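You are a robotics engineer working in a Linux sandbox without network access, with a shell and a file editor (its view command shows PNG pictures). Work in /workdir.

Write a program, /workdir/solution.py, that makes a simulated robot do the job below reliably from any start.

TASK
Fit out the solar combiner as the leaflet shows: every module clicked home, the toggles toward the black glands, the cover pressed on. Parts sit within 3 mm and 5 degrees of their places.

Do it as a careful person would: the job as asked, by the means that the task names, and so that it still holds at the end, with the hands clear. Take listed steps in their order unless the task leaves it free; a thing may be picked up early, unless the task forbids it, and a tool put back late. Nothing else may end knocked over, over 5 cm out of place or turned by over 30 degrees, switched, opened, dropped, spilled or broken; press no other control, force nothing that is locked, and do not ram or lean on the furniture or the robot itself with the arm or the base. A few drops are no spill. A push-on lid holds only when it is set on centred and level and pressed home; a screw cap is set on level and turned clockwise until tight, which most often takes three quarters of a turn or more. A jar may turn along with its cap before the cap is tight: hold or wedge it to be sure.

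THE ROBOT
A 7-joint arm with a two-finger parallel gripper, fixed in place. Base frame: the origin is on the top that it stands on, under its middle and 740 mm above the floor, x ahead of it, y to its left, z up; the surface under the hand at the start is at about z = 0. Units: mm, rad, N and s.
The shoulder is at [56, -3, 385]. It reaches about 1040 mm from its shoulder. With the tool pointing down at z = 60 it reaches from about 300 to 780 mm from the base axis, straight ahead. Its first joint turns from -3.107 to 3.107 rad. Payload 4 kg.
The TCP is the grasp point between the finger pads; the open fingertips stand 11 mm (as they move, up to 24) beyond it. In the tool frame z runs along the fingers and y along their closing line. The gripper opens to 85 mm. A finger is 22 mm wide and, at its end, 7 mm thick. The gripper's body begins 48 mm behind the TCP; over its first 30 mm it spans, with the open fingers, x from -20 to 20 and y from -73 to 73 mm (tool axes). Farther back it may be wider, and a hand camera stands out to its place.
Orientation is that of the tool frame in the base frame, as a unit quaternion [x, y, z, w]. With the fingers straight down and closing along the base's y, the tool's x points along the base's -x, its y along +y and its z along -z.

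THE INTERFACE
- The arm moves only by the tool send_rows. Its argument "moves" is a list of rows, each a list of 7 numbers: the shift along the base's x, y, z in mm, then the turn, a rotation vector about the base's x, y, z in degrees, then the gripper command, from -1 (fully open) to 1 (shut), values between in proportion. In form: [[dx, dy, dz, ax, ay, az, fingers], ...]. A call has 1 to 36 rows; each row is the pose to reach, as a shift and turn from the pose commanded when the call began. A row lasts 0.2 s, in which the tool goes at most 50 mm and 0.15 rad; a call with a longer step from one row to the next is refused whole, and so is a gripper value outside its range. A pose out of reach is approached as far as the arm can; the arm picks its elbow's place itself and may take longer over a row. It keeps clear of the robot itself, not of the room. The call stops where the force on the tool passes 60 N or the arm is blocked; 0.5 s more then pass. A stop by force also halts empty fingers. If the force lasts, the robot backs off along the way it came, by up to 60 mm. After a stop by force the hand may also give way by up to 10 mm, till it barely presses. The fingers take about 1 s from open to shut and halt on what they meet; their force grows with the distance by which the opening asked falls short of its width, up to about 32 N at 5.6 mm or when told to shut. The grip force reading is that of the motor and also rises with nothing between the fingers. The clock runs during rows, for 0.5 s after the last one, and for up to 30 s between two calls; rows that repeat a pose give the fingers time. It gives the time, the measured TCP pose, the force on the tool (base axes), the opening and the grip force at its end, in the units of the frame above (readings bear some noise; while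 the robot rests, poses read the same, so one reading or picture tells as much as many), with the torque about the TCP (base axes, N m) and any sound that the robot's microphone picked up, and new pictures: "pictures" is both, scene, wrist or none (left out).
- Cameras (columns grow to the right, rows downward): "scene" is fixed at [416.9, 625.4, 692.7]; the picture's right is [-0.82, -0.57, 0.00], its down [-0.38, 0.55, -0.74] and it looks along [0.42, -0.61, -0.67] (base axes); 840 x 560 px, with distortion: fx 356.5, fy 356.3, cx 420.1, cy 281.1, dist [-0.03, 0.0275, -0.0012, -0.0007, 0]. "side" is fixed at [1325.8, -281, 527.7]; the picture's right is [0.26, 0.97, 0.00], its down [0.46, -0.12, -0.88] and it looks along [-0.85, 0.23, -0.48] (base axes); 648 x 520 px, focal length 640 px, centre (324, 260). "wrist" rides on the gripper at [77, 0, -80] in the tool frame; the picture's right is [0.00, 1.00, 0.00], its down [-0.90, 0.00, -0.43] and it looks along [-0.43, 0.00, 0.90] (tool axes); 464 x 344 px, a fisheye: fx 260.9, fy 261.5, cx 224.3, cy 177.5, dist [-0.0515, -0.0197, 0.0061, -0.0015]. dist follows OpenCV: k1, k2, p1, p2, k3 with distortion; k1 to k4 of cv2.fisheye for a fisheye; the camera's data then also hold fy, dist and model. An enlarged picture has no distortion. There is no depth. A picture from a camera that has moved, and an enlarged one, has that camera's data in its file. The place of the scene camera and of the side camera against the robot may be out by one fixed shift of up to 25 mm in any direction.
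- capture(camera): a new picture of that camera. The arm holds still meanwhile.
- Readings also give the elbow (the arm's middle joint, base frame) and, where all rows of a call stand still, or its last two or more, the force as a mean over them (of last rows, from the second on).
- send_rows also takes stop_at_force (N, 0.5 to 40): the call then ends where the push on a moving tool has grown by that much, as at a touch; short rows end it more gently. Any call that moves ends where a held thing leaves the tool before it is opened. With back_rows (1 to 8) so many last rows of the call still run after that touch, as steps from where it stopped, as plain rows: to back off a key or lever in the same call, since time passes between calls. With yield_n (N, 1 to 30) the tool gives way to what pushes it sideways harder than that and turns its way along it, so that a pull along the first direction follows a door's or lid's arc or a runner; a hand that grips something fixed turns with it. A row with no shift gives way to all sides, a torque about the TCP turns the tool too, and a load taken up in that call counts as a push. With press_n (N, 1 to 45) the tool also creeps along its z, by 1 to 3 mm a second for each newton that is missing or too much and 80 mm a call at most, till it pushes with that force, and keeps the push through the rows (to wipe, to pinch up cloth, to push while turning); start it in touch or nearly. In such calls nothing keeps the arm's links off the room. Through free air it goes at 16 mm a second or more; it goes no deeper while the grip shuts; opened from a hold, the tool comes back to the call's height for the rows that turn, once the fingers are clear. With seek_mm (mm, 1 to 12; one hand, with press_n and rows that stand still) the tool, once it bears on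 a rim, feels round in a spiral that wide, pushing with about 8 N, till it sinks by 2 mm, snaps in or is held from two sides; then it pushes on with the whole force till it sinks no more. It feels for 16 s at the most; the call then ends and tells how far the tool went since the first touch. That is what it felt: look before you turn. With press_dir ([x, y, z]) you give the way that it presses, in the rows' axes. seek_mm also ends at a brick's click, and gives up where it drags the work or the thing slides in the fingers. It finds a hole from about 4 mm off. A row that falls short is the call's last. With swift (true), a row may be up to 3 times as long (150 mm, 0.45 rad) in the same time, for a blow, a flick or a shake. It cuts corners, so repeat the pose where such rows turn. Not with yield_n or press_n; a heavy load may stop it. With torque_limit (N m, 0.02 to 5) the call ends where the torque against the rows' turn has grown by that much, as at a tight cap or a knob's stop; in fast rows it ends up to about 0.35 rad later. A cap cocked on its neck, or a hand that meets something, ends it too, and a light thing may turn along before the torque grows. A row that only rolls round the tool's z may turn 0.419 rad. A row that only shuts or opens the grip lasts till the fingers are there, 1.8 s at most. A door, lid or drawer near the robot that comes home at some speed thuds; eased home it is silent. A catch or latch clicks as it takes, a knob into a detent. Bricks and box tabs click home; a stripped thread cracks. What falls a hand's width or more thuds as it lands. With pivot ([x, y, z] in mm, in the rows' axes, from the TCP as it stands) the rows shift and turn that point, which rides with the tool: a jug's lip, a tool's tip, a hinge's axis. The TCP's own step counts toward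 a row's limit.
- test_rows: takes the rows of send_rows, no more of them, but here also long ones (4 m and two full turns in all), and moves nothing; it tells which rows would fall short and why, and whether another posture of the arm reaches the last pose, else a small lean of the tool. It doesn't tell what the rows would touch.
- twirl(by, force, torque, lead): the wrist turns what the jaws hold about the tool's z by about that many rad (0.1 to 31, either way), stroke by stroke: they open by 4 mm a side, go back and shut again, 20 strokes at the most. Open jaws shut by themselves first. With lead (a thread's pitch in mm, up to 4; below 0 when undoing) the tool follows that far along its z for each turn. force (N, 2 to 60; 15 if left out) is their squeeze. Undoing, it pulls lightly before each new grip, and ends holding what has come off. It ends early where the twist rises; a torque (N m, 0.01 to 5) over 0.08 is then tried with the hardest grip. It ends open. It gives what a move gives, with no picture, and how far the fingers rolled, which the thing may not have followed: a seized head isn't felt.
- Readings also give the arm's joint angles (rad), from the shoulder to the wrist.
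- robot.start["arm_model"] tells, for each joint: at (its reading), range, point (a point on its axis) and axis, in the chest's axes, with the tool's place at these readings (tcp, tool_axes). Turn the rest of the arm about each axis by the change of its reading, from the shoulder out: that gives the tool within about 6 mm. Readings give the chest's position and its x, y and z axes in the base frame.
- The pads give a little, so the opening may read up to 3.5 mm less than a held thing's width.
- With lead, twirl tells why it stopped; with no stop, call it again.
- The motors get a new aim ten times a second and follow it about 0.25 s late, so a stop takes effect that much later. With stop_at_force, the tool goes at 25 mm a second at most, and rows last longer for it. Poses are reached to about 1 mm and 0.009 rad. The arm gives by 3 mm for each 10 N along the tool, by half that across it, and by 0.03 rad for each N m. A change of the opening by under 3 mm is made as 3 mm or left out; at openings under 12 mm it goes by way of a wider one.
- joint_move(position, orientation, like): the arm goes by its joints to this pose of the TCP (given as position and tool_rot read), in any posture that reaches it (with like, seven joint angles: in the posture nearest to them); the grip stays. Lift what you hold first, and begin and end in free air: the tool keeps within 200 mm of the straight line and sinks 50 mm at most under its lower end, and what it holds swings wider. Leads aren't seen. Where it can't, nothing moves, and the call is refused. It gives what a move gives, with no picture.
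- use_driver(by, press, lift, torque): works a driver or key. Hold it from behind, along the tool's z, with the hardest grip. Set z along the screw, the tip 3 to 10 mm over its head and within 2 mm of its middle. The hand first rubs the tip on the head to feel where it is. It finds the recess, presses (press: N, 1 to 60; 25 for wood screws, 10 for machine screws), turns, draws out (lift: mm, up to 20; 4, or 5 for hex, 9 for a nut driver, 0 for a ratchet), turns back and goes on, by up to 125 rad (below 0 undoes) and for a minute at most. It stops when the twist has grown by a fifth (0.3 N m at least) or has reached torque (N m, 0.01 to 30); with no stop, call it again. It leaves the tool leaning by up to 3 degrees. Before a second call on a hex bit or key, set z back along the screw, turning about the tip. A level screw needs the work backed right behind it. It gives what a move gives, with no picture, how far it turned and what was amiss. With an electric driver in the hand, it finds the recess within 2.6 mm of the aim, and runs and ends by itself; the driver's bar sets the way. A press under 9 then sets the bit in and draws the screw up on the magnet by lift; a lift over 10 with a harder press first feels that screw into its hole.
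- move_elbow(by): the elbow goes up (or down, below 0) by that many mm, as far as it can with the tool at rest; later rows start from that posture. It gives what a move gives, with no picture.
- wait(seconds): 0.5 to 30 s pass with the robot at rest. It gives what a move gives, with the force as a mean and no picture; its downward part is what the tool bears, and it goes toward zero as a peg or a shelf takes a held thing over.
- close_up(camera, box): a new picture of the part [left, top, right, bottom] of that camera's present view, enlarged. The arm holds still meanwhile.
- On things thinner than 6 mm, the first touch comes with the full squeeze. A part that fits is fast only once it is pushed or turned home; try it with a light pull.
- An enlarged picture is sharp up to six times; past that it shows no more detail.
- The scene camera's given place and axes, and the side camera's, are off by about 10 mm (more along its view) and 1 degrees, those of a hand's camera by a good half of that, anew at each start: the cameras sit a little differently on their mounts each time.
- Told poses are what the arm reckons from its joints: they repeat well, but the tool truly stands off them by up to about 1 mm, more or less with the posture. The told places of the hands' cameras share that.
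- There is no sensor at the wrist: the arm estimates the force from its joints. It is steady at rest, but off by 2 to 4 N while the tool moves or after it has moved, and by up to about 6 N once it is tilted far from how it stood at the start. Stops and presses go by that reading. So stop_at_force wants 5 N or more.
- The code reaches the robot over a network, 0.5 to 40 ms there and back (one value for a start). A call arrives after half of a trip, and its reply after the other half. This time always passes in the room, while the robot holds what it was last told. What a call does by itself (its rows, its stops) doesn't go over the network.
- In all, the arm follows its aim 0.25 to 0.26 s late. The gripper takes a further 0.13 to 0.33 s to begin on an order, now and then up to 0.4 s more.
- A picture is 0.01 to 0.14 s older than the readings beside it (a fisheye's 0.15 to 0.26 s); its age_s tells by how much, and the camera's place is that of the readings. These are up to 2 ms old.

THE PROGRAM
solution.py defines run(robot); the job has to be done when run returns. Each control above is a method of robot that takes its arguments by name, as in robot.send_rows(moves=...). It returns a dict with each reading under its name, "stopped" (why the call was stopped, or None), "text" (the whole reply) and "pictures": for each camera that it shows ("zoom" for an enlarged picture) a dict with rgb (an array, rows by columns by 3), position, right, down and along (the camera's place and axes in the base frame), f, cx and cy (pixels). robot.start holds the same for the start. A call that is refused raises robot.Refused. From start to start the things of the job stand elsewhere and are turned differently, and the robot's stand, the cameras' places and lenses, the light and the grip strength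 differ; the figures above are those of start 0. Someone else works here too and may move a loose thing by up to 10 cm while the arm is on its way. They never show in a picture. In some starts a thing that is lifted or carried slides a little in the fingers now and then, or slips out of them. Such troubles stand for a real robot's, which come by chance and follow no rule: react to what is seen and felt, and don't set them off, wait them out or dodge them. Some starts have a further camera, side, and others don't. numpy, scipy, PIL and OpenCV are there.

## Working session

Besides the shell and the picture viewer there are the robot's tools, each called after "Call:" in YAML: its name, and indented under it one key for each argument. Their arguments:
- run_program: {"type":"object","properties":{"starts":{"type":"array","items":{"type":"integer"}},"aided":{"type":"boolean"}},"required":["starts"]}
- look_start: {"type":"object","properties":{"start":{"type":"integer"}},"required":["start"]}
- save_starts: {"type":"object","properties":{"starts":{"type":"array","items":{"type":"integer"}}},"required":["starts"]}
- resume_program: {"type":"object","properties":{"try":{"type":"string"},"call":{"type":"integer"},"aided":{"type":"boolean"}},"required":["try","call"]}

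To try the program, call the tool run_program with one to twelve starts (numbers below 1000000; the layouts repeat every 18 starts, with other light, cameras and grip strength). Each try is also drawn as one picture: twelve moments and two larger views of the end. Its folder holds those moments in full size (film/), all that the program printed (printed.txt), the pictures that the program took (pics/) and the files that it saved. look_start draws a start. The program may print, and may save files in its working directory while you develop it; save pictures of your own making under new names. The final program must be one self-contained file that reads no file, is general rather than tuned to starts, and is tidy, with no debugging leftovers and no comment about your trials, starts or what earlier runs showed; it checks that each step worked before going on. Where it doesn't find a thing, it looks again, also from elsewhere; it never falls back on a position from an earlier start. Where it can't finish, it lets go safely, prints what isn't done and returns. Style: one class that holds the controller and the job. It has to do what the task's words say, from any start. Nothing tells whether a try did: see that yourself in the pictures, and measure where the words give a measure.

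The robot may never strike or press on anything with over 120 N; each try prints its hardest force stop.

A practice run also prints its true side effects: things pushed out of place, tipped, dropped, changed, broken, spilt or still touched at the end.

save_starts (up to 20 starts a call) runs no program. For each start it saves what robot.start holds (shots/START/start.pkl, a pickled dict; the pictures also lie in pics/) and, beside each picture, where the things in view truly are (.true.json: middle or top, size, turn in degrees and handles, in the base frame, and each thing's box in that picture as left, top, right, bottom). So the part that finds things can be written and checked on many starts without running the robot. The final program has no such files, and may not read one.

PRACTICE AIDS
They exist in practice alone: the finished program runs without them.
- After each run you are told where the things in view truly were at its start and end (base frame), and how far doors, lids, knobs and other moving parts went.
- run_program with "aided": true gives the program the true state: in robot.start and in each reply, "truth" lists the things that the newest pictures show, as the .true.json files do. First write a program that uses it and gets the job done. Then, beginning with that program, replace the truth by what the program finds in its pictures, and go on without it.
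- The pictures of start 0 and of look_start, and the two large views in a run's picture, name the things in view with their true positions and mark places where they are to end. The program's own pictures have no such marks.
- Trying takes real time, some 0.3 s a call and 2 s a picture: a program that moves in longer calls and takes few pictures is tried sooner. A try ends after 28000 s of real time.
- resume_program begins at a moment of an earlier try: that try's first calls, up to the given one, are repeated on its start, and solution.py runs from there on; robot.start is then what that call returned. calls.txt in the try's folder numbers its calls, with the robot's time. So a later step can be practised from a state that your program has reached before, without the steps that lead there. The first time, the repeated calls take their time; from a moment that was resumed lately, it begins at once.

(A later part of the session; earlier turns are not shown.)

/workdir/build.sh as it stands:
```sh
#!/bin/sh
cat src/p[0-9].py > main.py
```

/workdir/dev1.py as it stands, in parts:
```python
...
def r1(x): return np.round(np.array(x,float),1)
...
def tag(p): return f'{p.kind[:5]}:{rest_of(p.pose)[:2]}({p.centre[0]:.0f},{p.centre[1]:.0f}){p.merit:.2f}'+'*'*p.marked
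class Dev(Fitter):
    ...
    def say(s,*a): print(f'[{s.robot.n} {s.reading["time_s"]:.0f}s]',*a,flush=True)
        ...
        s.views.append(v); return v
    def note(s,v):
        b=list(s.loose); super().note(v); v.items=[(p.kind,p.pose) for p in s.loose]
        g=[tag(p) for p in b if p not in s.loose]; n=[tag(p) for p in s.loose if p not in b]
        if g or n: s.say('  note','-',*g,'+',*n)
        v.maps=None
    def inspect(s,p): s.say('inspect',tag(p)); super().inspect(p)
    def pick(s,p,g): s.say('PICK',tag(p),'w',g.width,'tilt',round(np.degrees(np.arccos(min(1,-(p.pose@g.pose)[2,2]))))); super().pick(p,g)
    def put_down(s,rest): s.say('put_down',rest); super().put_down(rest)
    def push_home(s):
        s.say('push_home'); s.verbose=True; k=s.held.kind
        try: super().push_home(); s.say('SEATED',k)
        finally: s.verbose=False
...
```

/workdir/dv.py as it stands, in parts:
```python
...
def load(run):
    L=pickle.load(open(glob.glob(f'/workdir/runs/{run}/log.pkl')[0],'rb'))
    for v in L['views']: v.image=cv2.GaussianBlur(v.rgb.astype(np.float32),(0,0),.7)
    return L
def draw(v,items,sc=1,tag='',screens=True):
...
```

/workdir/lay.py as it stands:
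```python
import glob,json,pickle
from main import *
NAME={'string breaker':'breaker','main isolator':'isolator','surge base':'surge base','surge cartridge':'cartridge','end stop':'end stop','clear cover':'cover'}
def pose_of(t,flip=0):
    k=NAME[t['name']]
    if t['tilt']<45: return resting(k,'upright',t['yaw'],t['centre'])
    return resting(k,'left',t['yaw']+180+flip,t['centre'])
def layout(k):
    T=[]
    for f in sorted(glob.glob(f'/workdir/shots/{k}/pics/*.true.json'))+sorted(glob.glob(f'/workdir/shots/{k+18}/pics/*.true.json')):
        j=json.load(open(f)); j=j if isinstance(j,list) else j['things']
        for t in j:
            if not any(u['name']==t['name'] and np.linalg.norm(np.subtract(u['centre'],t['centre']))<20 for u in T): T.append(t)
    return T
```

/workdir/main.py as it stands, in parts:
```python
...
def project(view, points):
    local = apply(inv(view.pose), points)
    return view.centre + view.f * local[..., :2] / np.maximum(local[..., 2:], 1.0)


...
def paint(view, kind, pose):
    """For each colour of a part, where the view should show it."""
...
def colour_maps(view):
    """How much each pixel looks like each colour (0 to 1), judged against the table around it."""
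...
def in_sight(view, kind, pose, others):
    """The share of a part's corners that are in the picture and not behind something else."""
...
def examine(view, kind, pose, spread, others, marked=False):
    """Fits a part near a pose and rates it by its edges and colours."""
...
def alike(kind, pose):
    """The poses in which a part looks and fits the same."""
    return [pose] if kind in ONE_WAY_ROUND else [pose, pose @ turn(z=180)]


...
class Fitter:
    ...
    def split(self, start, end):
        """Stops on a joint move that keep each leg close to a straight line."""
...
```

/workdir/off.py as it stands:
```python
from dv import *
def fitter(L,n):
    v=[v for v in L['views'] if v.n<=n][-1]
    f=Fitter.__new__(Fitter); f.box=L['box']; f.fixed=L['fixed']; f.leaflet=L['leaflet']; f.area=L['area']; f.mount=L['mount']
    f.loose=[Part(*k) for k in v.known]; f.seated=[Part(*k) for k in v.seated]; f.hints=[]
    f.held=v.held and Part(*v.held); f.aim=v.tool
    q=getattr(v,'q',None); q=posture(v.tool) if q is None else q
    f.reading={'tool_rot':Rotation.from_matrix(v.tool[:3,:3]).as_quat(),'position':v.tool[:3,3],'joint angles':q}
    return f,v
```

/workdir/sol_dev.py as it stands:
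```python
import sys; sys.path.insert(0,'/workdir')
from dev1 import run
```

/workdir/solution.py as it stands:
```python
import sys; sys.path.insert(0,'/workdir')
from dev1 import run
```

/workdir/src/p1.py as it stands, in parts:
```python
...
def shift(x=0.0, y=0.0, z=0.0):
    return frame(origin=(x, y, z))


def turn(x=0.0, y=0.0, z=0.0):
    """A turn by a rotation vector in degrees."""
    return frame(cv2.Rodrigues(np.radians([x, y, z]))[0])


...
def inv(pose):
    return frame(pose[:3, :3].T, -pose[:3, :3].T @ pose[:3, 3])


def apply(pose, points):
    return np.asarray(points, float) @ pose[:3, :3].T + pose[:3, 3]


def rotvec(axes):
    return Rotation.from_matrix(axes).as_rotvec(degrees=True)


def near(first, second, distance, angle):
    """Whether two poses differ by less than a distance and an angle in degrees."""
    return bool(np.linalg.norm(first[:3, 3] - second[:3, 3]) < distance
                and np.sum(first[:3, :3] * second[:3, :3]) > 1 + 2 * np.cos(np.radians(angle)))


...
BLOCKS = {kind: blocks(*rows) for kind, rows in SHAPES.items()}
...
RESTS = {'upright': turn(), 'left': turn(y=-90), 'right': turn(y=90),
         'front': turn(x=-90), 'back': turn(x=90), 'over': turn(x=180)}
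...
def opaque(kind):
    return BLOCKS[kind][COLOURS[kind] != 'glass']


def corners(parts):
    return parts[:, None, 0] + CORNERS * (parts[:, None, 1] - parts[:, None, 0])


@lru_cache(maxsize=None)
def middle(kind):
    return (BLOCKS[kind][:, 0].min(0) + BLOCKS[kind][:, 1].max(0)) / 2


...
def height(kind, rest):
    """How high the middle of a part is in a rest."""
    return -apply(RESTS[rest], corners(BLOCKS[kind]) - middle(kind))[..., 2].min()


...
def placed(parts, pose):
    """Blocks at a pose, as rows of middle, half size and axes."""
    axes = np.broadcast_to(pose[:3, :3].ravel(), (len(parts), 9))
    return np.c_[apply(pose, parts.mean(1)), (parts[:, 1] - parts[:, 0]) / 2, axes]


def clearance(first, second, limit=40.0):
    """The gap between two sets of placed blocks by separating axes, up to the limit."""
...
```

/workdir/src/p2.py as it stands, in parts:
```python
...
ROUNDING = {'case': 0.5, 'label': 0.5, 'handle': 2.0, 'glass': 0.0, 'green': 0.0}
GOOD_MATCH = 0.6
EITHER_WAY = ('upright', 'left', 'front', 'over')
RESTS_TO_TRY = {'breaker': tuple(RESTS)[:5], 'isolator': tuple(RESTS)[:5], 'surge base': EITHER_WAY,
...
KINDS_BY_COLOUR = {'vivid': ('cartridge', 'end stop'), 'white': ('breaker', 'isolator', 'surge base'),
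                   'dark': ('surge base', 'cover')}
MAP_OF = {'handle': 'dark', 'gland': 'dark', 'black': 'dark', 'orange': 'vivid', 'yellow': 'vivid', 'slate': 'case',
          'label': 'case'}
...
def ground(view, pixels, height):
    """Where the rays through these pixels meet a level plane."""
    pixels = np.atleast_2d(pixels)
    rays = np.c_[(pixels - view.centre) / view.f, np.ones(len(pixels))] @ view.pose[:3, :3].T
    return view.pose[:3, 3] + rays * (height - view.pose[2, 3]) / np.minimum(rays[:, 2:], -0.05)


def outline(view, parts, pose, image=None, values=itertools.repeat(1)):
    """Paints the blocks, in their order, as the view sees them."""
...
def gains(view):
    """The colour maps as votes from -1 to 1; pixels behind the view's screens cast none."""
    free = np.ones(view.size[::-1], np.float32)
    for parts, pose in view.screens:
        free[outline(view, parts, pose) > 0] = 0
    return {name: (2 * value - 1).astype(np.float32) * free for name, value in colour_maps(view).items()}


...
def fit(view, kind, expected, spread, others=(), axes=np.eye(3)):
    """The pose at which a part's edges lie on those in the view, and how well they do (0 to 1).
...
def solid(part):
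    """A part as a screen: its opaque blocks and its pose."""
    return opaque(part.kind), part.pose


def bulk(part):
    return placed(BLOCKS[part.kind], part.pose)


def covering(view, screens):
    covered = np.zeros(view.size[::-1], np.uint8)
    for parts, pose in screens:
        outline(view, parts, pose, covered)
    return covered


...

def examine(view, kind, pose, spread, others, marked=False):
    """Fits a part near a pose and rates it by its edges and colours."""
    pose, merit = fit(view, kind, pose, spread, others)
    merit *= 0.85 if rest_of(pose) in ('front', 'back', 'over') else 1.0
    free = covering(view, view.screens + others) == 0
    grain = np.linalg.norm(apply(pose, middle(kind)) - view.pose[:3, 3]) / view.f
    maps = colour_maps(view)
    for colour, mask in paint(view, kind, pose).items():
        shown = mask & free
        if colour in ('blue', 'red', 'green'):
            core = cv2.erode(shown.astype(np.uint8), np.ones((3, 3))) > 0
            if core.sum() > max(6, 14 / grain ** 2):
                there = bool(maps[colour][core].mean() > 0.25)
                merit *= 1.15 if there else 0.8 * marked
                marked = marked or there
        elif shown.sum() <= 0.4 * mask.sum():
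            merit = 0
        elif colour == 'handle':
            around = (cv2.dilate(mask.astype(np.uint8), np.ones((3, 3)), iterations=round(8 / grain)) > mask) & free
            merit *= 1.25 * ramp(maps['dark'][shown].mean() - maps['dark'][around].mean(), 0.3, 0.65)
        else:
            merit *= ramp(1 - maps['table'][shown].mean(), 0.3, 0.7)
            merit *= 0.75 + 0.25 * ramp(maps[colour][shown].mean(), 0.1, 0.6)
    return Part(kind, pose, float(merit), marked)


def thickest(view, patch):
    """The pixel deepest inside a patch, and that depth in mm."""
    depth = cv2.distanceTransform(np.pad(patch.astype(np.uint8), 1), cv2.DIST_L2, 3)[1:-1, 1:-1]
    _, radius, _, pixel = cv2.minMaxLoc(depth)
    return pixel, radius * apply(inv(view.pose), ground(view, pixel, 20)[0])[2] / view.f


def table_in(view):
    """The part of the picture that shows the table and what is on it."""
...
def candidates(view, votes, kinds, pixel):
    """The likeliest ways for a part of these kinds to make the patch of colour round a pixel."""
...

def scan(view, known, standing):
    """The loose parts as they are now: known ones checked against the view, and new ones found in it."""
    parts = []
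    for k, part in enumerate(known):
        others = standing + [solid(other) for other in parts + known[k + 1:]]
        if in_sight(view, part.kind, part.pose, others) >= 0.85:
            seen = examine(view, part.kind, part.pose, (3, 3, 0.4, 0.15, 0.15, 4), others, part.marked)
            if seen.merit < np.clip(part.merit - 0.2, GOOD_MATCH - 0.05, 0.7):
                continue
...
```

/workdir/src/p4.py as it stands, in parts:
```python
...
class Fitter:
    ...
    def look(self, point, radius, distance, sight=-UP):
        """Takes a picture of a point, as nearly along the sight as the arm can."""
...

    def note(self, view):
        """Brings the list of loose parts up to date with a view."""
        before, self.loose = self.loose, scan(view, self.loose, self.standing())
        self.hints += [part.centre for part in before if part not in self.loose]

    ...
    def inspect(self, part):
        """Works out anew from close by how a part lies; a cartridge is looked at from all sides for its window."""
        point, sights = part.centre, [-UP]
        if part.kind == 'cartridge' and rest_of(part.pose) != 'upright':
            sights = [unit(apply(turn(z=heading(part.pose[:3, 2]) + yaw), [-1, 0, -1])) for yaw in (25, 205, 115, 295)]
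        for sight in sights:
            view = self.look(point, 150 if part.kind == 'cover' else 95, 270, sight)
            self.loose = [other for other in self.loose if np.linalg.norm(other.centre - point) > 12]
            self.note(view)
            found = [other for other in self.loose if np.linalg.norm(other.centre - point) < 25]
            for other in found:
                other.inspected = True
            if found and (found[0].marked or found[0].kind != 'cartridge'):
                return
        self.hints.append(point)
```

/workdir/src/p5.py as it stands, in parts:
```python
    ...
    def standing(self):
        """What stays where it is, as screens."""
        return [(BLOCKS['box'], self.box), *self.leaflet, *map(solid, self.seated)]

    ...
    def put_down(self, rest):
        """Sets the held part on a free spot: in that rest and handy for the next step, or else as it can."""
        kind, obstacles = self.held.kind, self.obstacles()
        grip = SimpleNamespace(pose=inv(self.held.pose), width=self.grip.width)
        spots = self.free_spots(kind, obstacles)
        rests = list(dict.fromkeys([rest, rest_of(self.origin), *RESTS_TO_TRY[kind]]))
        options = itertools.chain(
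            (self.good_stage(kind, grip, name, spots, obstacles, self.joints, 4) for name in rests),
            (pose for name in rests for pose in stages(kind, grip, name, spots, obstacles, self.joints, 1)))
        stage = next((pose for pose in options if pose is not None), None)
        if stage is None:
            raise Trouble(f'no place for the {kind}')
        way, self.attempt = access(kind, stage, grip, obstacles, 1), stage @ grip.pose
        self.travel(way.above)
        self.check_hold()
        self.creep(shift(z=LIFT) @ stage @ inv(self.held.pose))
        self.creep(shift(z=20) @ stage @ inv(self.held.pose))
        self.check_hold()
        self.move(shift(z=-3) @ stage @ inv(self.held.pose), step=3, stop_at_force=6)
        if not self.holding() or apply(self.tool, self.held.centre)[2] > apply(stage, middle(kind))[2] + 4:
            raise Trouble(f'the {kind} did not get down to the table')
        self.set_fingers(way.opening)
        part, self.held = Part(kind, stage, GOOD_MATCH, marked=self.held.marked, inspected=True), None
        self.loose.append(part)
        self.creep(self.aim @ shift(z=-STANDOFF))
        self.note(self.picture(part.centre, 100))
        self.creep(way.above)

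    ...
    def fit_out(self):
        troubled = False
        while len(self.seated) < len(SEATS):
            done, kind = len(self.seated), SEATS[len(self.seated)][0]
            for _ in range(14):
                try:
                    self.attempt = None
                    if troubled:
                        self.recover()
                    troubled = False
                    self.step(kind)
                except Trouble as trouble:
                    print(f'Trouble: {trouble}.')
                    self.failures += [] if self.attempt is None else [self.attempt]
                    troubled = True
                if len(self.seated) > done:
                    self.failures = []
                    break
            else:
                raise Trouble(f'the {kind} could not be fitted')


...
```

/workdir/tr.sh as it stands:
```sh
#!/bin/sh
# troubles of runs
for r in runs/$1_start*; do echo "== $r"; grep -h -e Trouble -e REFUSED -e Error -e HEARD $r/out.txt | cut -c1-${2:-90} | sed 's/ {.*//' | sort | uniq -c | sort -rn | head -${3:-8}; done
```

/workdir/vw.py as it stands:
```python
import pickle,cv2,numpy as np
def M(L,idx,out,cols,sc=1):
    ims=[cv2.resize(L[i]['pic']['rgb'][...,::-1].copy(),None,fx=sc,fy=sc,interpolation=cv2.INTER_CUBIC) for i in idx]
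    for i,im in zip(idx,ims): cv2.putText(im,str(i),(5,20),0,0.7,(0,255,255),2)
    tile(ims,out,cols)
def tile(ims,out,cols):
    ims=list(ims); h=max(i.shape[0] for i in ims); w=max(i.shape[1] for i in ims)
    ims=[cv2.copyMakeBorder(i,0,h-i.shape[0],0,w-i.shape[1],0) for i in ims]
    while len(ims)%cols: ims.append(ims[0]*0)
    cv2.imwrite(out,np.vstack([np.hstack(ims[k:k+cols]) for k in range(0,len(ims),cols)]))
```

```bash
cd /workdir && cat > t13.py <<'E'
from off import *
import sys,os
def tints(view):
    log = np.log(view.image + 8)
    features = np.dstack([log[..., 1] - log[..., 0], log[..., 1] - log[..., 2], log[..., 1]])
    small = cv2.resize(features, (58, 58), interpolation=cv2.INTER_AREA)
    plausible = (small[..., 1] > -0.15) & (small[..., 2] > np.percentile(small[..., 2], 75) - 0.9)
    table = plausible & (small[..., 0] > np.percentile(small[..., 0][plausible], 85) - 0.1)
    for _ in range(3):
        weight = cv2.GaussianBlur(table.astype(np.float32), (0, 0), 7)[..., None]
        level = cv2.GaussianBlur(small * table[..., None], (0, 0), 7)
        level = (level + 0.01 * np.median(small[table], axis=0)) / (weight + 0.01)
        table = plausible & (small[..., 0] > level[..., 0] - 0.05) & (small[..., 2] > level[..., 2] - 0.4)
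    return np.dstack([features - cv2.resize(level, tuple(view.size)),features])
D={}
rng=np.random.default_rng(0)
for r in sorted(glob.glob('runs/*/log.pkl')):
    if r[5:8]<'012': continue
    try: L=load(r.split('/')[1])
    except Exception as e: print(r,e); continue
    for v in L['views']:
        items=[i for i in getattr(v,'items',[])]
        if not items or getattr(v,'held',None): continue
        F=tints(v)
        for k,(kind,pose,*_) in enumerate(items):
            if kind not in BLOCKS or kind in('box','cover'): continue
            others=[(opaque(a),b) for j,(a,b,*_) in enumerate(items) if j!=k]+[(BLOCKS['box'],L['box'])]+[(opaque(a),b) for a,b in getattr(v,'seated',[])]
            if in_sight(v,kind,pose,others)<.95: continue
            for c,m in paint(v,kind,pose).items():
                core=cv2.erode(m.astype(np.uint8),np.ones((3,3)))>0
                if core.sum()>10:
                    x=F[core]; D.setdefault(c,[]).append(x[rng.integers(0,len(x),60)])
        t=colour_maps(v)['table']>.7; x=F[t]
        if len(x): D.setdefault('table',[]).append(x[rng.integers(0,len(x),60)])
D={k:np.concatenate(x) for k,x in D.items()}
pickle.dump(D,open('feat.pkl','wb'))
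E
time python3 t13.py; cat > t14.py <<'E'
import pickle,numpy as np,cv2
from vw import tile
D=pickle.load(open('feat.pkl','rb'))
C=dict(table=(90,90,0),white=(255,255,255),slate=(140,0,140),orange=(0,120,255),yellow=(0,255,255),blue=(255,0,0),red=(0,0,255),green=(0,255,0))
ims=[]
for a,b in((0,1),(3,4)):
    im=np.zeros((900,900,3),np.uint8)
    for g in np.arange(-1,1.01,.1):
        c=(90,90,90) if abs(g)<.01 else (35,35,35)
        cv2.line(im,(int(700+g*700),0),(int(700+g*700),900),c); cv2.line(im,(0,int(650-g*700)),(900,int(650-g*700)),c)
    for k,c in C.items():
        x=D[k][::max(1,len(D[k])//9000)]
        u=(700+x[:,a]*700).astype(int); w=(650-x[:,b]*700).astype(int); ok=(u>=0)&(u<900)&(w>=0)&(w<900); im[w[ok],u[ok]]=c
    ims.append(im)
cv2.imwrite('v/a.png',np.hstack(ims))
print({k:len(v) for k,v in D.items()})
E
python3 t14.py
```

```text
{np.str_('white'): 19380, np.str_('red'): 4440, np.str_('blue'): 14940, 'table': 40740, np.str_('orange'): 19020, np.str_('slate'): 7800, np.str_('yellow'): 6360, np.str_('green'): 6960}
real	0m19.607s
user	0m15.795s
sys	0m3.142s
```

View /workdir/v/a.png

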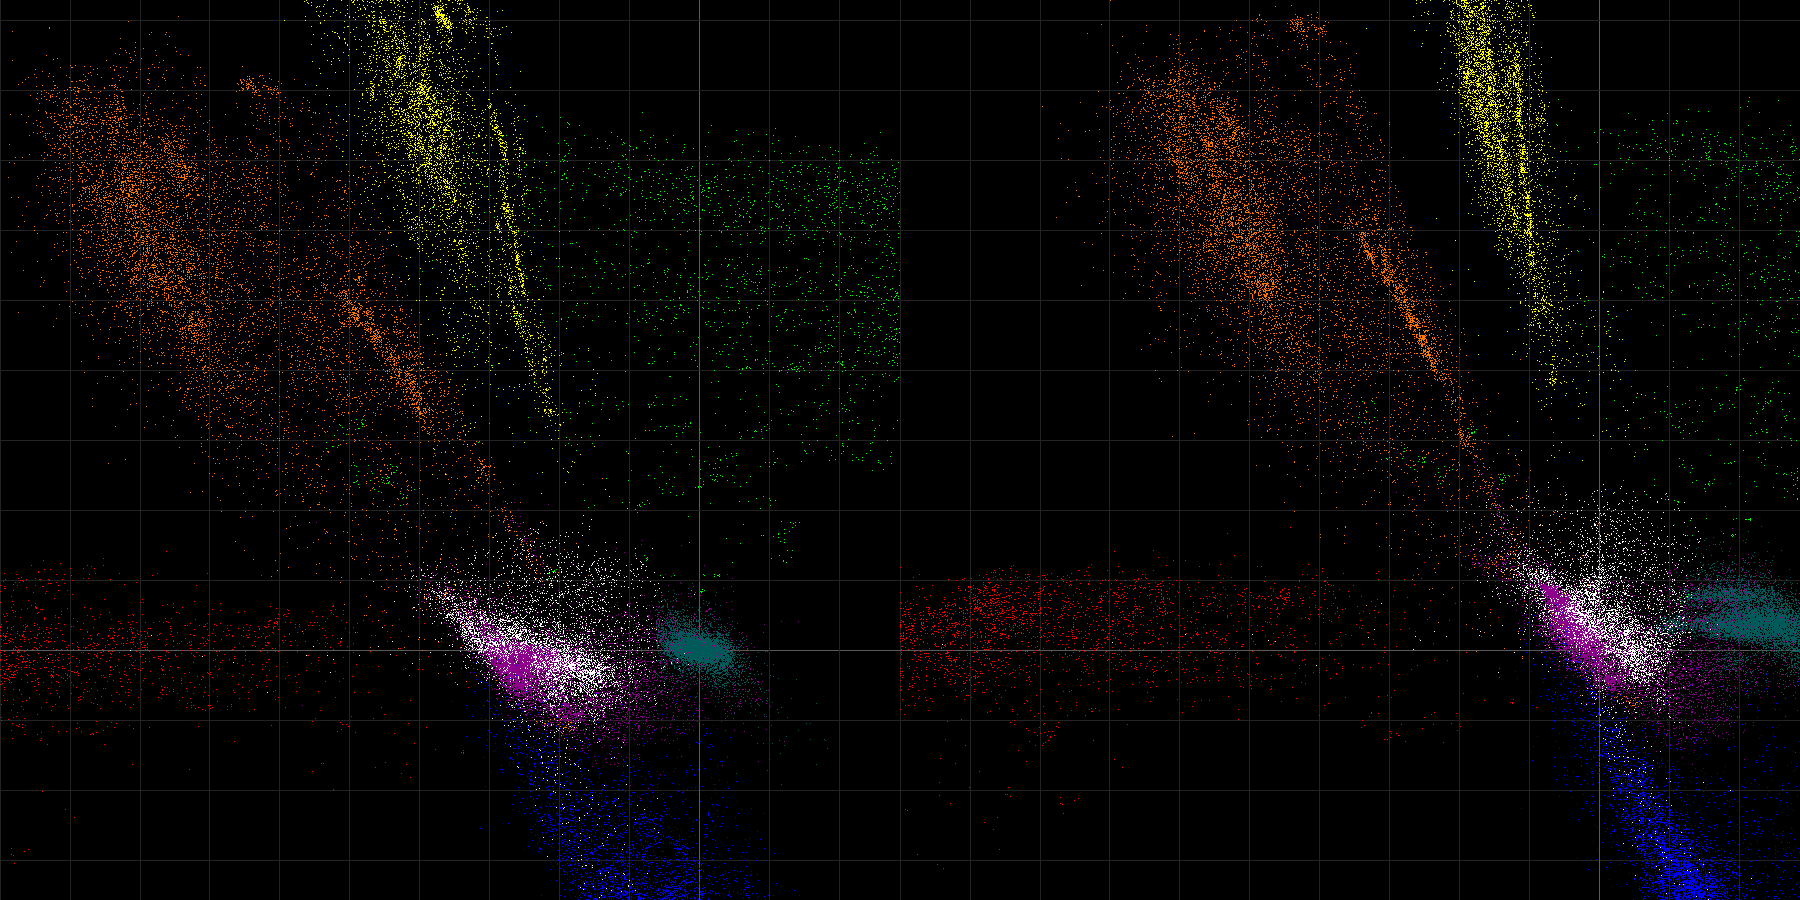

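```bash
cd /workdir && cat > t15.py <<'E'
from off import *
import sys
L=load(sys.argv[1]); ims=[]
print('mount',np.r_[L['mount'][:3,3],rotvec(L['mount'][:3,:3])],'box',L['box'][:3,3],rotvec(L['box'][:3,:3]))
ref=[v for v in L['views'] if v.n==int(sys.argv[2])][0]; kind,pose=[i for i in ref.items if i[0]==sys.argv[3]][-1]
for v in L['views']:
    if int(sys.argv[4])<=v.n<=int(sys.argv[5]):
        p,m=fit(v,kind,pose,(3,3,.4,.15,.15,4)); p2,m2=fit(v,kind,p,(3,3,3,.5,.5,4)); e=examine(v,kind,pose,(3,3,.4,.15,.15,4),[],True)
        T=min(v.truth,key=lambda t:np.linalg.norm(t['centre']-apply(p,middle(kind))))
        print(v.n,apply(p,middle(kind)),round(m,2),'free',apply(p2,middle(kind)),round(m2,2),'exam',round(e.merit,2),T['centre'],'eye',v.pose[:3,3].round())
        im=draw(v,[(kind,p)],3,v.n); x,y=(project(v,apply(p,middle(kind)))*3).astype(int); ims.append(im[max(y-230,0):y+230,max(x-230,0):x+230])
tile(ims[:8],'v/a.png',4)
E
python3 t15.py 026_start15 543 cartridge 518 550
```

```text
mount [-4.05 -2.02  1.31  0.11 -0.19  0.19] box [449.12 230.87  -0.86] [   0.01    0.02 -134.97]
518 [380.27 423.19   8.74] 0.76 free [380.1  423.65   6.84] 0.88 exam 0.65 [380.0, 423.0, 9.0] eye [389. 419. 245.]
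521 [380.42 423.26   8.72] 0.56 free [380.08 423.04   6.75] 0.65 exam 0.42 [380.0, 423.0, 9.0] eye [423. 420. 166.]
527 [380.49 423.56   8.75] 0.82 free [380.46 423.84   7.16] 0.89 exam 0.64 [380.0, 423.0, 9.0] eye [375. 422. 347.]
530 [378.87 423.42   8.73] 0.96 free [379.17 423.46   8.12] 0.97 exam 0.96 [380.0, 423.0, 9.0] eye [208. 419. 300.]
533 [381.29 423.95   8.71] 0.84 free [380.78 423.78   7.71] 0.86 exam 0.92 [380.0, 423.0, 9.0] eye [505. 475. 240.]
536 [377.87 422.17   8.61] 0.76 free [379.47 422.65   6.9 ] 0.88 exam 0.76 [380.0, 423.0, 9.0] eye [200. 354. 196.]
539 [379.32 424.77   8.61] 0.81 free [380.03 423.6    7.21] 0.89 exam 0.81 [380.0, 423.0, 9.0] eye [279. 587. 197.]
543 [381.82 421.98   8.69] 0.72 free [381.24 423.15   7.4 ] 0.79 exam 0.83 [380.0, 423.0, 9.0] eye [479. 260. 196.]
547 [380.67 423.33   8.74] 0.78 free [380.46 423.76   6.77] 0.9 exam 0.65 [380.0, 423.0, 9.0] eye [393. 418. 244.]
550 [380.25 423.05   8.71] 0.65 free [379.88 423.01   7.  ] 0.73 exam 0.49 [380.0, 423.0, 9.0] eye [423. 420. 167.]
```

View /workdir/v/a.png

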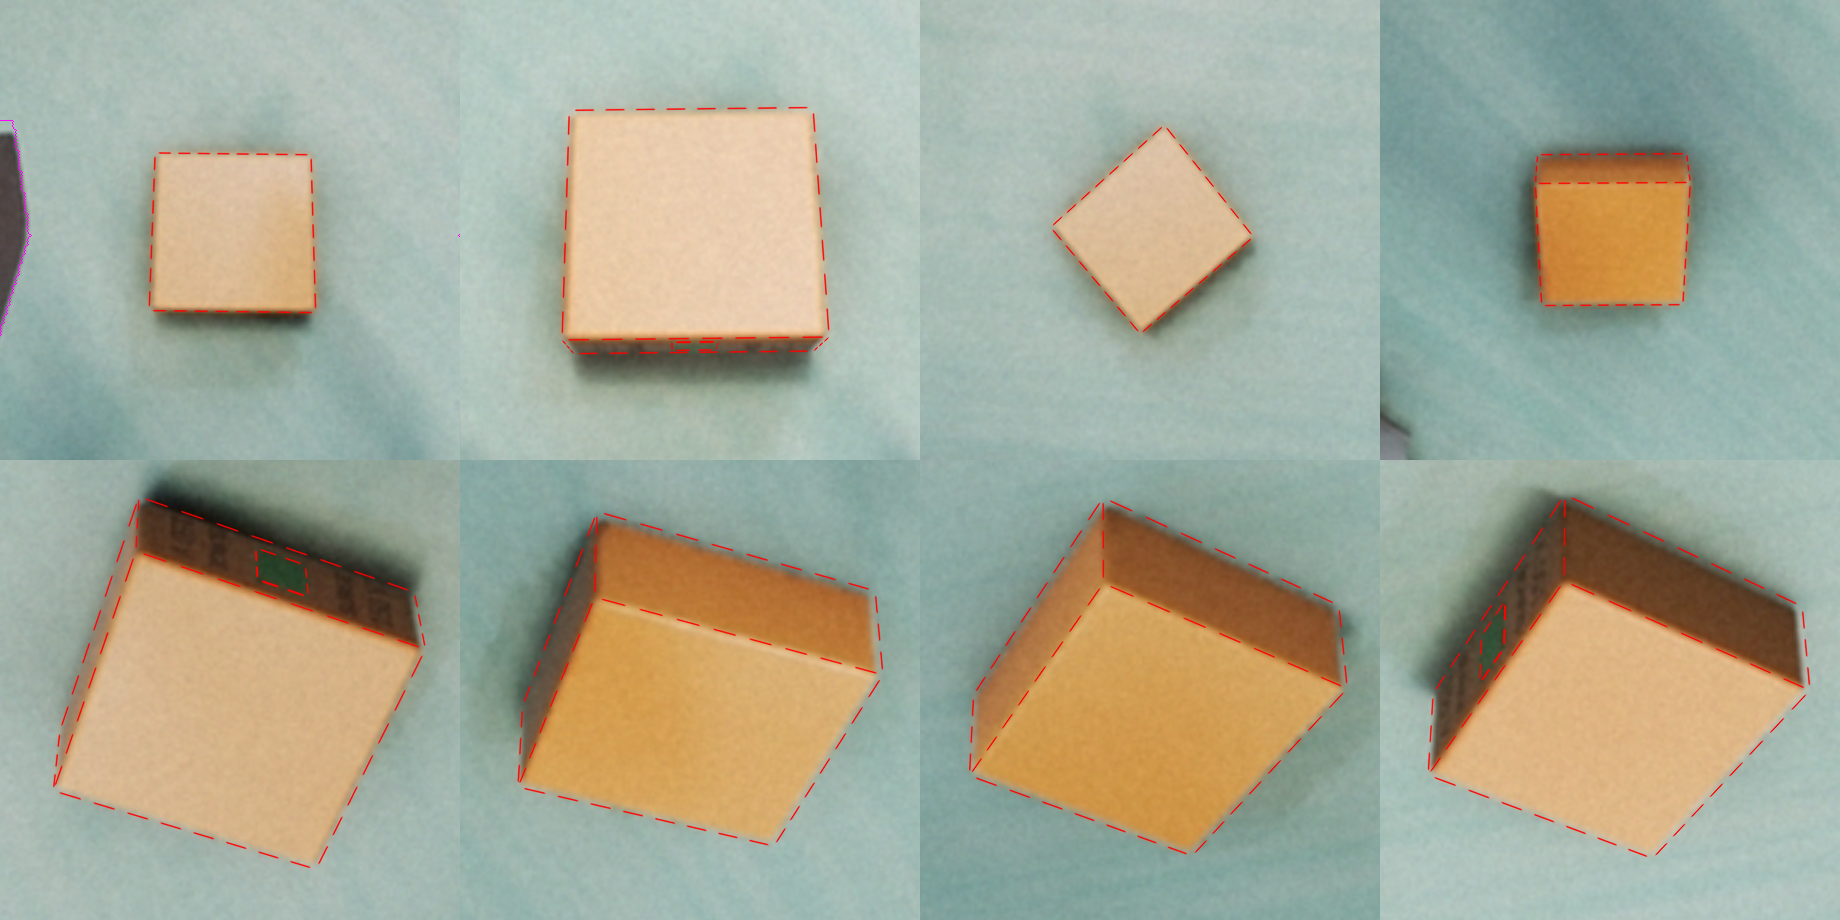

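```bash
cd /workdir && python3 - <<'E'
import re
s=open('src/p2.py').read()
old=s[s.index('def scan(view, known, standing):'):]
new='''def recheck(view, part, others):
    """A part fitted anew; till its toggle or window has been seen, also in the ways that give the same outline."""
    best, centre = examine(view, part.kind, part.pose, others, part.marked), shift(*middle(part.kind))
    for twin in LOOKALIKES.get(part.kind, ()):
        if not best.marked:
            pose = best.pose @ centre @ twin @ inv(centre)
            rival = examine(view, part.kind, shift(z=lowest(part.kind, best.pose) - lowest(part.kind, pose)) @ pose, others)
            best = rival if rival.merit > best.merit + 0.05 else best
    return best


def settle(parts, new):
    """The parts with a new one among them, unless a better match already takes up its room."""
    rivals = [part for part in parts if clearance(bulk(part), bulk(new)) < -3]
    if any(rival.merit >= new.merit for rival in rivals):
        return parts
    return [part for part in parts if part not in rivals] + [new]


def scan(view, known, standing, suspect=None):
    """The loose parts as they are now: known ones checked against the view, and new ones found in it."""
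    parts, doubtful = [], []
    for k, part in enumerate(known):
        others, sure = standing + [solid(other) for other in parts + known[k + 1:]], True
        if in_sight(view, part.kind, part.pose, others) >= 0.85:
            seen = recheck(view, part, others)
            sure = part is not suspect and seen.merit > np.clip(part.merit - 0.2, GOOD_MATCH, 0.7)
            if seen.merit < FAIR_MATCH:
                continue
            part.pose, part.merit, part.marked = seen.pose, seen.merit, seen.marked
        (parts if sure else doubtful).append(part)
    votes = gains(view)
    furniture = np.concatenate([placed(*screen) for screen in standing])
    off_table = 1 - table_in(view)
    for colour, kinds in KINDS_BY_COLOUR.items():
        tried = off_table.copy()
        for _ in range(7):
            others = standing + [solid(part) for part in parts]
            covered = covering(view, view.screens + others)
            patch = cv2.morphologyEx((votes[colour] > 0.2).astype(np.uint8), cv2.MORPH_CLOSE, np.ones((3, 3)))
            pixel, depth = thickest(view, patch > cv2.dilate(tried | covered, np.ones((3, 3))))
            if depth < 4.5:
                break
            free = {name: value * (covered == 0) for name, value in votes.items()}
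            options = [examine(view, kind, pose, others, yaw_spread=7) for kind, pose in candidates(view, free, kinds, pixel)
                       if clearance(placed(BLOCKS[kind], pose), furniture) > -5 and in_sight(view, kind, pose, others) >= 0.5]
            best = max(options, key=lambda part: part.merit, default=None)
            best = best and recheck(view, best, others)
            if best and best.merit > GOOD_MATCH and in_sight(view, best.kind, best.pose, others) >= 0.85:
                parts = settle(parts, best)
            if best not in parts:
                cv2.circle(tried, pixel, int(35 * view.f / np.linalg.norm(ground(view, pixel, 20) - view.pose[:3, 3])), 1, -1)
    for part in doubtful:
        twin = next((other for other in parts if other.kind == part.kind and other not in known and any(
            near(pose, other.pose, 4, 8) for pose in alike(part.kind, part.pose))), None)
        parts = settle(parts, part) if twin is None else [part if other is twin else other for other in parts]
    return parts
'''
s=s.replace(old,new)
s=s.replace('''def examine(view, kind, pose, spread, others, marked=False):
    """Fits a part near a pose and rates it by its edges and colours."""
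    pose, merit = fit(view, kind, pose, spread, others)
''','''def examine(view, kind, pose, others, marked=False, yaw_spread=4):
    """Fits a part near a pose and rates it by its edges and colours."""
    pose, merit = fit(view, kind, pose, (3, 3, 1.0, 0.2, 0.2, yaw_spread), others)
''')
s=s.replace('GOOD_MATCH = 0.6\n','GOOD_MATCH, FAIR_MATCH = 0.6, 0.42\n')
s=s.replace("MAP_OF = {","""LOOKALIKES = {'breaker': [turn(z=180)], 'isolator': [turn(z=180)], 'cartridge': [turn(x=90), turn(x=180), turn(x=-90)]}
MAP_OF = {""")
open('src/p2.py','w').write(s)
s=open('src/p1.py').read()
s=s.replace('''@lru_cache(maxsize=None)
def height(kind, rest):''','''def lowest(kind, pose):
    return apply(pose, corners(BLOCKS[kind]))[..., 2].min()


@lru_cache(maxsize=None)
def height(kind, rest):''')
s=s.replace("    return -apply(RESTS[rest], corners(BLOCKS[kind]) - middle(kind))[..., 2].min()","    return -lowest(kind, RESTS[rest] @ shift(*-middle(kind)))")
open('src/p1.py','w').write(s)
E
grep -n "lowest" src/p5.py
```

```text
248:        lowest = apply(self.tool, [0, 0, 24])[2]
250:            lowest = apply(self.tool @ self.held.pose, corners(BLOCKS[self.held.kind]))[..., 2].min()
253:        for higher in itertools.islice(raised(self.aim, max(CARRY_HEIGHT + 10 - lowest, 0)), 1):
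```

```bash
cd /workdir && python3 - <<'E'
s=open('src/p2.py').read()
old=s[s.index('    for part in doubtful:\n        twin'):]
new='''    for part in doubtful:
        for other in [other for other in parts if other.kind == part.kind and other not in known]:
            for pose in alike(other.kind, other.pose):
                if near(pose, part.pose, 4, 8):
                    part.pose, part.merit = max((part.pose, part.merit), (pose, other.merit), key=lambda fitted: fitted[1])
                    parts.remove(other)
        parts = settle(parts, part)
    return parts
'''
s=s.replace(old,new)
s=s.replace("if any(rival.merit >= new.merit for rival in rivals):","if any(rival.merit >= new.merit + 0.15 * new.inspected for rival in rivals):")
open('src/p2.py','w').write(s)

s=open('src/p4.py').read()
s=s.replace('''    def note(self, view):
        """Brings the list of loose parts up to date with a view."""
        before, self.loose = self.loose, scan(view, self.loose, self.standing())''','''    def note(self, view, suspect=None):
        """Brings the list of loose parts up to date with a view."""
        before, self.loose = self.loose, scan(view, self.loose, self.standing(), suspect)''')
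old=s[s.index('        for sight in sights:\n            view = self.look(point, 150'):]
new='''        for sight in sights:
            self.note(self.look(point, 150 if part.kind == 'cover' else 95, 270, sight), suspect=part)
            part = next((other for other in self.loose if np.linalg.norm(other.centre - point) < 25), part)
            part.inspected = True
            if part in self.loose and (part.marked or part.kind != 'cartridge'):
                break
'''
s=s.replace(old,new)
open('src/p4.py','w').write(s)

s=open('src/p5.py').read()
s=s.replace('''        lowest = apply(self.tool, [0, 0, 24])[2]
        if self.held:
            lowest = apply(self.tool @ self.held.pose, corners(BLOCKS[self.held.kind]))[..., 2].min()
''','''        bottom = apply(self.tool, [0, 0, 24])[2]
        if self.held:
            bottom = lowest(self.held.kind, self.tool @ self.held.pose)
''').replace("CARRY_HEIGHT + 10 - lowest","CARRY_HEIGHT + 10 - bottom")
s=s.replace("shift(z=-3) @ stage @ inv(self.held.pose), step=3","shift(z=-4.5) @ stage @ inv(self.held.pose), step=3")
s=s.replace("for _ in range(14):","for _ in range(24):")
open('src/p5.py','w').write(s)
s=open('dev1.py').read()
s=s.replace("def note(s,v):\n        b=list(s.loose); super().note(v);","def note(s,v,suspect=None):\n        b=list(s.loose); super().note(v,suspect);")
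open('dev1.py','w').write(s)
E
./build.sh
cat > t16.py <<'E'
# replay of scan on logged views: compare with truth
from off import *
import sys
from dev1 import tag
L=load(sys.argv[1]); a,b=map(int,sys.argv[2:4]); f=None
for v in L['views']:
    if a<=v.n<=b and not v.held:
        if f is None: f,_=fitter(L,v.n)
        t=time.time(); f.note(v)
        print(v.n,[tag(p) for p in f.loose if in_sight(v,p.kind,p.pose,[])>.8],round(time.time()-t,1))
E
python3 t16.py 026_start15 395 409; python3 t16.py 026_start15 518 572
```

```text
395 ['cartr:le(545,118)0.99*'] 0.1
399 ['cartr:le(544,118)0.91*'] 0.0
402 ['cartr:le(544,119)0.82*'] 0.3
405 ['cartr:le(545,117)0.83*'] 0.0
409 ['cartr:le(545,118)0.85*', 'end s:le(314,162)0.87'] 0.1
518 ['cartr:le(380,424)0.68'] 0.1
521 ['cartr:le(380,424)0.48'] 0.4
527 ['cartr:le(380,424)0.68'] 0.1
530 ['cartr:le(379,423)0.98'] 0.2
533 ['cartr:le(381,424)0.96*'] 0.1
536 ['cartr:le(380,423)0.88*'] 0.1
539 ['cartr:le(380,423)0.90*'] 0.1
543 ['cartr:le(381,424)0.91*'] 0.1
547 ['cartr:le(380,424)0.75*'] 0.0
550 ['cartr:le(380,424)0.57*'] 0.3
556 ['cartr:le(381,424)0.71*'] 0.0
559 ['cartr:le(380,424)0.93*'] 0.1
562 ['cartr:le(380,423)0.96*'] 0.1
565 ['cartr:le(380,423)0.91*'] 0.1
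568 ['cartr:le(381,423)0.90*'] 0.1
572 ['cartr:le(381,424)0.91*'] 0.1
```

```bash
cd /workdir && python3 - <<'E'
s=open('dev1.py').read()
s=s.replace("        v.maps=None\n    def inspect","""        v.maps=None
        if s.area is not None:
            for t in v.truth or []:
                if max(t['size'])<200 and 'combiner' not in t['name'] and 'foot_top_z' in t and all(np.linalg.norm(p.centre-t['centre'])>8 for p in s.loose+s.seated):
                    key=(t['name'],*np.round(np.array(t['centre'])/4))
                    if key not in s.__dict__.setdefault('odd',set()): s.odd.add(key); s.say('  UNSEEN',t['name'],t['centre'],'box',r1(apply(inv(s.box),t['centre'])).round(),'tilt',t['tilt'],t['foot_top_z'])
    def inspect""")
open('dev1.py','w').write(s)
E
python3 - <<'E'
import pickle,sys
sys.path.insert(0,'/workdir')
from dv import *
L=load('026_start15')
print({(t['name'],tuple(t['size']),'foot_top_z' in t) for v in L['views'] for t in v.truth or []})
E
cp sol_dev.py solution.py
```

```text
{('surge cartridge', (18.0, 45.0, 42.0), True), ('string breaker', (18.0, 80.0, 71.0), True), ('clear cover', (196.0, 136.0, 77.0), True), ('main isolator', (36.0, 80.0, 71.0), True), ('end stop', (9.0, 45.0, 33.0), True), ('surge base', (36.0, 80.0, 44.0), True), ('leaflet', (420.0, 193.0, 265.0), True)}
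```

Call:
run_program:
  starts: [36,39,41,42,43,44,45,47,48,50,51,52]
  aided: true

```text
start 36: the program ran to its end; ended at 1737 s after 922 calls; force stops 0; side effects: none; picture: runs/027_start36/film.png
truly, at the start (base frame, mm): string breaker middle [694.0, -57.0, 36.0], turned 139.0 degrees; string breaker middle [767.0, -79.0, 36.0], turned 155.0 degrees; string breaker middle [683.0, -270.0, 36.0], turned 119.0 degrees; string breaker middle [841.0, -169.0, 36.0], turned 112.0 degrees; main isolator middle [723.0, -346.0, 18.0], turned -42.0 degrees; surge base middle [574.0, -226.0, 18.0], turned 77.0 degrees; surge cartridge middle [443.0, -109.0, 9.0], turned -140.0 degrees; surge cartridge middle [357.0, 91.0, 9.0], turned -54.0 degrees; end stop middle [297.0, 149.0, 5.0], turned -161.0 degrees; clear cover middle [496.0, 224.0, 39.0], turned -110.0 degrees; leaflet middle [315.0, -278.0, 133.0], turned 127.0 degrees
truly, at the end (base frame, mm): string breaker middle [560.0, -72.0, 43.0], turned 135.0 degrees; string breaker middle [547.0, -59.0, 43.0], turned 135.0 degrees; string breaker middle [535.0, -47.0, 43.0], turned 135.0 degrees; string breaker middle [522.0, -34.0, 43.0], turned 135.0 degrees; main isolator middle [503.0, -15.0, 43.0], turned 135.0 degrees; surge base middle [477.0, 11.0, 30.0], turned -45.0 degrees; surge cartridge middle [470.0, 17.0, 51.0], turned 135.0 degrees; surge cartridge middle [483.0, 4.0, 51.0], turned 135.0 degrees; end stop middle [461.0, 27.0, 24.0], turned -45.0 degrees; clear cover middle [513.0, -25.0, 65.0], turned 135.0 degrees; leaflet middle [315.0, -278.0, 133.0], turned 127.0 degrees
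done seated 10 picks 23 troubles 4 cpu 189 wall 2252

start 39: the simulator could not run this start; take another

start 41: the simulator could not run this start; take another

start 42: the simulator could not run this start; take another

start 43: the simulator could not run this start; take another

start 44: the simulator could not run this start; take another

start 45: the simulator could not run this start; take another

start 47: the program ran to its end; ended at 1598 s after 786 calls; force stops 0; side effects: none; picture: runs/027_start47/film.png
truly, at the start (base frame, mm): string breaker middle [640.0, 45.0, 36.0], turned 158.0 degrees; string breaker middle [697.0, 11.0, 36.0], turned 174.0 degrees; string breaker middle [774.0, -119.0, 36.0], turned 179.0 degrees; string breaker middle [835.0, -23.0, 36.0], turned -168.0 degrees; main isolator middle [693.0, -233.0, 18.0], turned -18.0 degrees; surge base middle [671.0, -122.0, 18.0], turned 123.0 degrees; surge cartridge middle [187.0, -202.0, 9.0], turned 127.0 degrees; surge cartridge middle [255.0, 22.0, 9.0], turned -81.0 degrees; end stop middle [273.0, -96.0, 5.0], turned 22.0 degrees; clear cover middle [341.0, -220.0, 39.0], turned 5.0 degrees
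truly, at the end (base frame, mm): string breaker middle [547.0, -55.0, 43.0], turned 180.0 degrees; string breaker middle [529.0, -55.0, 43.0], turned 180.0 degrees; string breaker middle [511.0, -55.0, 43.0], turned 180.0 degrees; string breaker middle [493.0, -55.0, 43.0], turned 180.0 degrees; main isolator middle [466.0, -55.0, 43.0], turned -180.0 degrees; surge base middle [430.0, -55.0, 30.0], turned 0.0 degrees; surge cartridge middle [420.0, -55.0, 51.0], turned 180.0 degrees; surge cartridge middle [439.0, -55.0, 51.0], turned -180.0 degrees; end stop middle [407.0, -55.0, 24.0], turned 0.0 degrees; clear cover middle [480.0, -55.0, 65.0], turned 0.0 degrees; leaflet middle [492.0, -411.0, 133.0], turned -179.0 degrees
done seated 10 picks 23 troubles 3 cpu 212 wall 2196

start 48: the simulator could not run this start; take another

start 50: the program ran to its end; ended at 181 s after 126 calls; force stops 0; side effects: none; picture: runs/027_start50/film.png
truly, at the start (base frame, mm): string breaker middle [601.0, 485.0, 36.0], turned 176.0 degrees; string breaker middle [631.0, 269.0, 36.0], turned 146.0 degrees; string breaker middle [737.0, 390.0, 36.0], turned -169.0 degrees; string breaker middle [806.0, 416.0, 36.0], turned 143.0 degrees; main isolator middle [429.0, 525.0, 18.0], turned 56.0 degrees; surge base middle [774.0, 224.0, 18.0], turned -53.0 degrees; surge cartridge middle [358.0, 167.0, 9.0], turned 42.0 degrees; surge cartridge middle [244.0, 553.0, 9.0], turned 147.0 degrees; end stop middle [536.0, 538.0, 5.0], turned 59.0 degrees; clear cover middle [196.0, 343.0, 39.0], turned 3.0 degrees
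truly, at the end (base frame, mm): string breaker middle [601.0, 485.0, 36.0], turned 176.0 degrees; string breaker middle [631.0, 269.0, 36.0], turned 146.0 degrees; string breaker middle [737.0, 390.0, 36.0], turned -169.0 degrees; string breaker middle [806.0, 416.0, 36.0], turned 143.0 degrees; main isolator middle [429.0, 525.0, 18.0], turned 56.0 degrees; surge base middle [774.0, 224.0, 18.0], turned -53.0 degrees; surge cartridge middle [358.0, 167.0, 9.0], turned 42.0 degrees; surge cartridge middle [244.0, 553.0, 9.0], turned 147.0 degrees; end stop middle [536.0, 538.0, 5.0], turned 59.0 degrees; clear cover middle [196.0, 343.0, 39.0], turned 3.0 degrees
Trouble('the breaker could not be fitted') seated 0 picks 24 troubles 25 cpu 28 wall 135

start 51: the simulator could not run this start; take another

start 52: the simulator could not run this start; take another
```

```bash
cd /workdir; free -m; nproc; ls -d runs/027*; for r in runs/027_start39 runs/027_start44; do ls -la $r; tail -3 $r/out.txt $r/printed.txt $r/calls.txt | cut -c1-200; done; dmesg 2>/dev/null | tail -5; ./tr.sh 027
```

```text
               total        used        free      shared  buff/cache   available
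Mem:            3984         375        3307          13         532        3608
Swap:              0           0           0
2
runs/027_start36
runs/027_start39
runs/027_start41
runs/027_start42
runs/027_start43
runs/027_start44
runs/027_start45
runs/027_start47
runs/027_start48
runs/027_start50
runs/027_start51
runs/027_start52
total 80
drwxr-xr-x  4 agent agent  4096 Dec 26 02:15 .
drwxr-xr-x 57 agent agent  4096 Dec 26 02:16 ..
drwxr-xr-x  2 agent agent 36864 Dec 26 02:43 .link
-rw-r--r--  1 agent agent 12567 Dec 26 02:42 out.txt
drwxr-xr-x  2 agent agent 12288 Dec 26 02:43 pics
-rw-r--r--  1 agent agent     0 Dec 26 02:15 printed.txt
-rw-r--r--  1 agent agent    63 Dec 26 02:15 solution.py
total 64
drwxr-xr-x  4 agent agent  4096 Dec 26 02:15 .
drwxr-xr-x 57 agent agent  4096 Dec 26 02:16 ..
drwxr-xr-x  2 agent agent 24576 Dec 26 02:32 .link
-rw-r--r--  1 agent agent 10198 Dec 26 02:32 out.txt
drwxr-xr-x  2 agent agent 12288 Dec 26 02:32 pics
-rw-r--r--  1 agent agent     0 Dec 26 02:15 printed.txt
-rw-r--r--  1 agent agent    63 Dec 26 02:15 solution.py
== runs/027_start36
      2 REFUSED joint_move it found no way there; nothing moved
      1 Trouble: the isolator is not where it was.
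      1 Trouble: the hand did not get through (stopped in row 2: the force on the tool changed by 
      1 Trouble: the end stop has moved in the fingers.
      1 Trouble: the cartridge did not click home.
== runs/027_start39
     13 Trouble: no way to take a cartridge.
      3 REFUSED joint_move it found no way there; nothing moved
      1 Trouble: the cartridge is not where it was.
== runs/027_start41
      1 Trouble: the isolator is not where it was.
      1 Trouble: the arm did not get there (the held thing left the tool; the commanded pose is no
      1    HEARD joint_move thud
== runs/027_start42
      7 Trouble: no free way for the arm.
      1 Trouble: the hand did not get through (stopped in row 1: the held thing left the tool; the
      1 REFUSED joint_move it found no way there; nothing moved
== runs/027_start43
== runs/027_start44
      2 Trouble: the hand did not get through (stopped in row 2: the held thing left the tool; the
      2 Trouble: the arm did not get there (the held thing left the tool; the commanded pose is no
      1 Trouble: the breaker has moved in the fingers.
      1 REFUSED joint_move it found no way there; nothing moved
      1    HEARD joint_move thud
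== runs/027_start45
      5 REFUSED joint_move it found no way there; nothing moved
      1 Trouble: the hand did not get through (stopped in row 4: the held thing left the tool; the
      1 Trouble: the hand did not get through (stopped in row 2: the held thing left the tool; the
      1 Trouble: the arm did not get there (the held thing left the tool; the commanded pose is no
      1    HEARD joint_move thud, thud
== runs/027_start47
      5 REFUSED joint_move it found no way there; nothing moved
      1 Trouble: the surge base is not where it was.
      1 Trouble: the hand did not get through (stopped in row 2: the held thing left the tool; the
      1 Trouble: the arm did not get there (the held thing left the tool; the commanded pose is no
      1    HEARD joint_move thud
== runs/027_start48
== runs/027_start50
     24 Trouble: no free way for the arm.
      1 main.Trouble: the breaker could not be fitted
      1     raise Trouble(f'the
== runs/027_start51
     12 Trouble: no free way for the arm.
      4 REFUSED joint_move it found no way there; nothing moved
== runs/027_start52
      1 Trouble: the hand did not get through (stopped in row 3: the held thing left the tool; the
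      1 Trouble: the hand did not get through (stopped in row 2: the held thing left the tool; the
      1 Trouble: the cartridge has moved in the fingers.
      1 Trouble: the arm did not get there (the held thing left the tool; the commanded pose is no
      1 REFUSED joint_move it found no way there; nothing moved
      1    HEARD joint_move thudtail: option used in invalid context -- 3
tail: option used in invalid context -- 3
```

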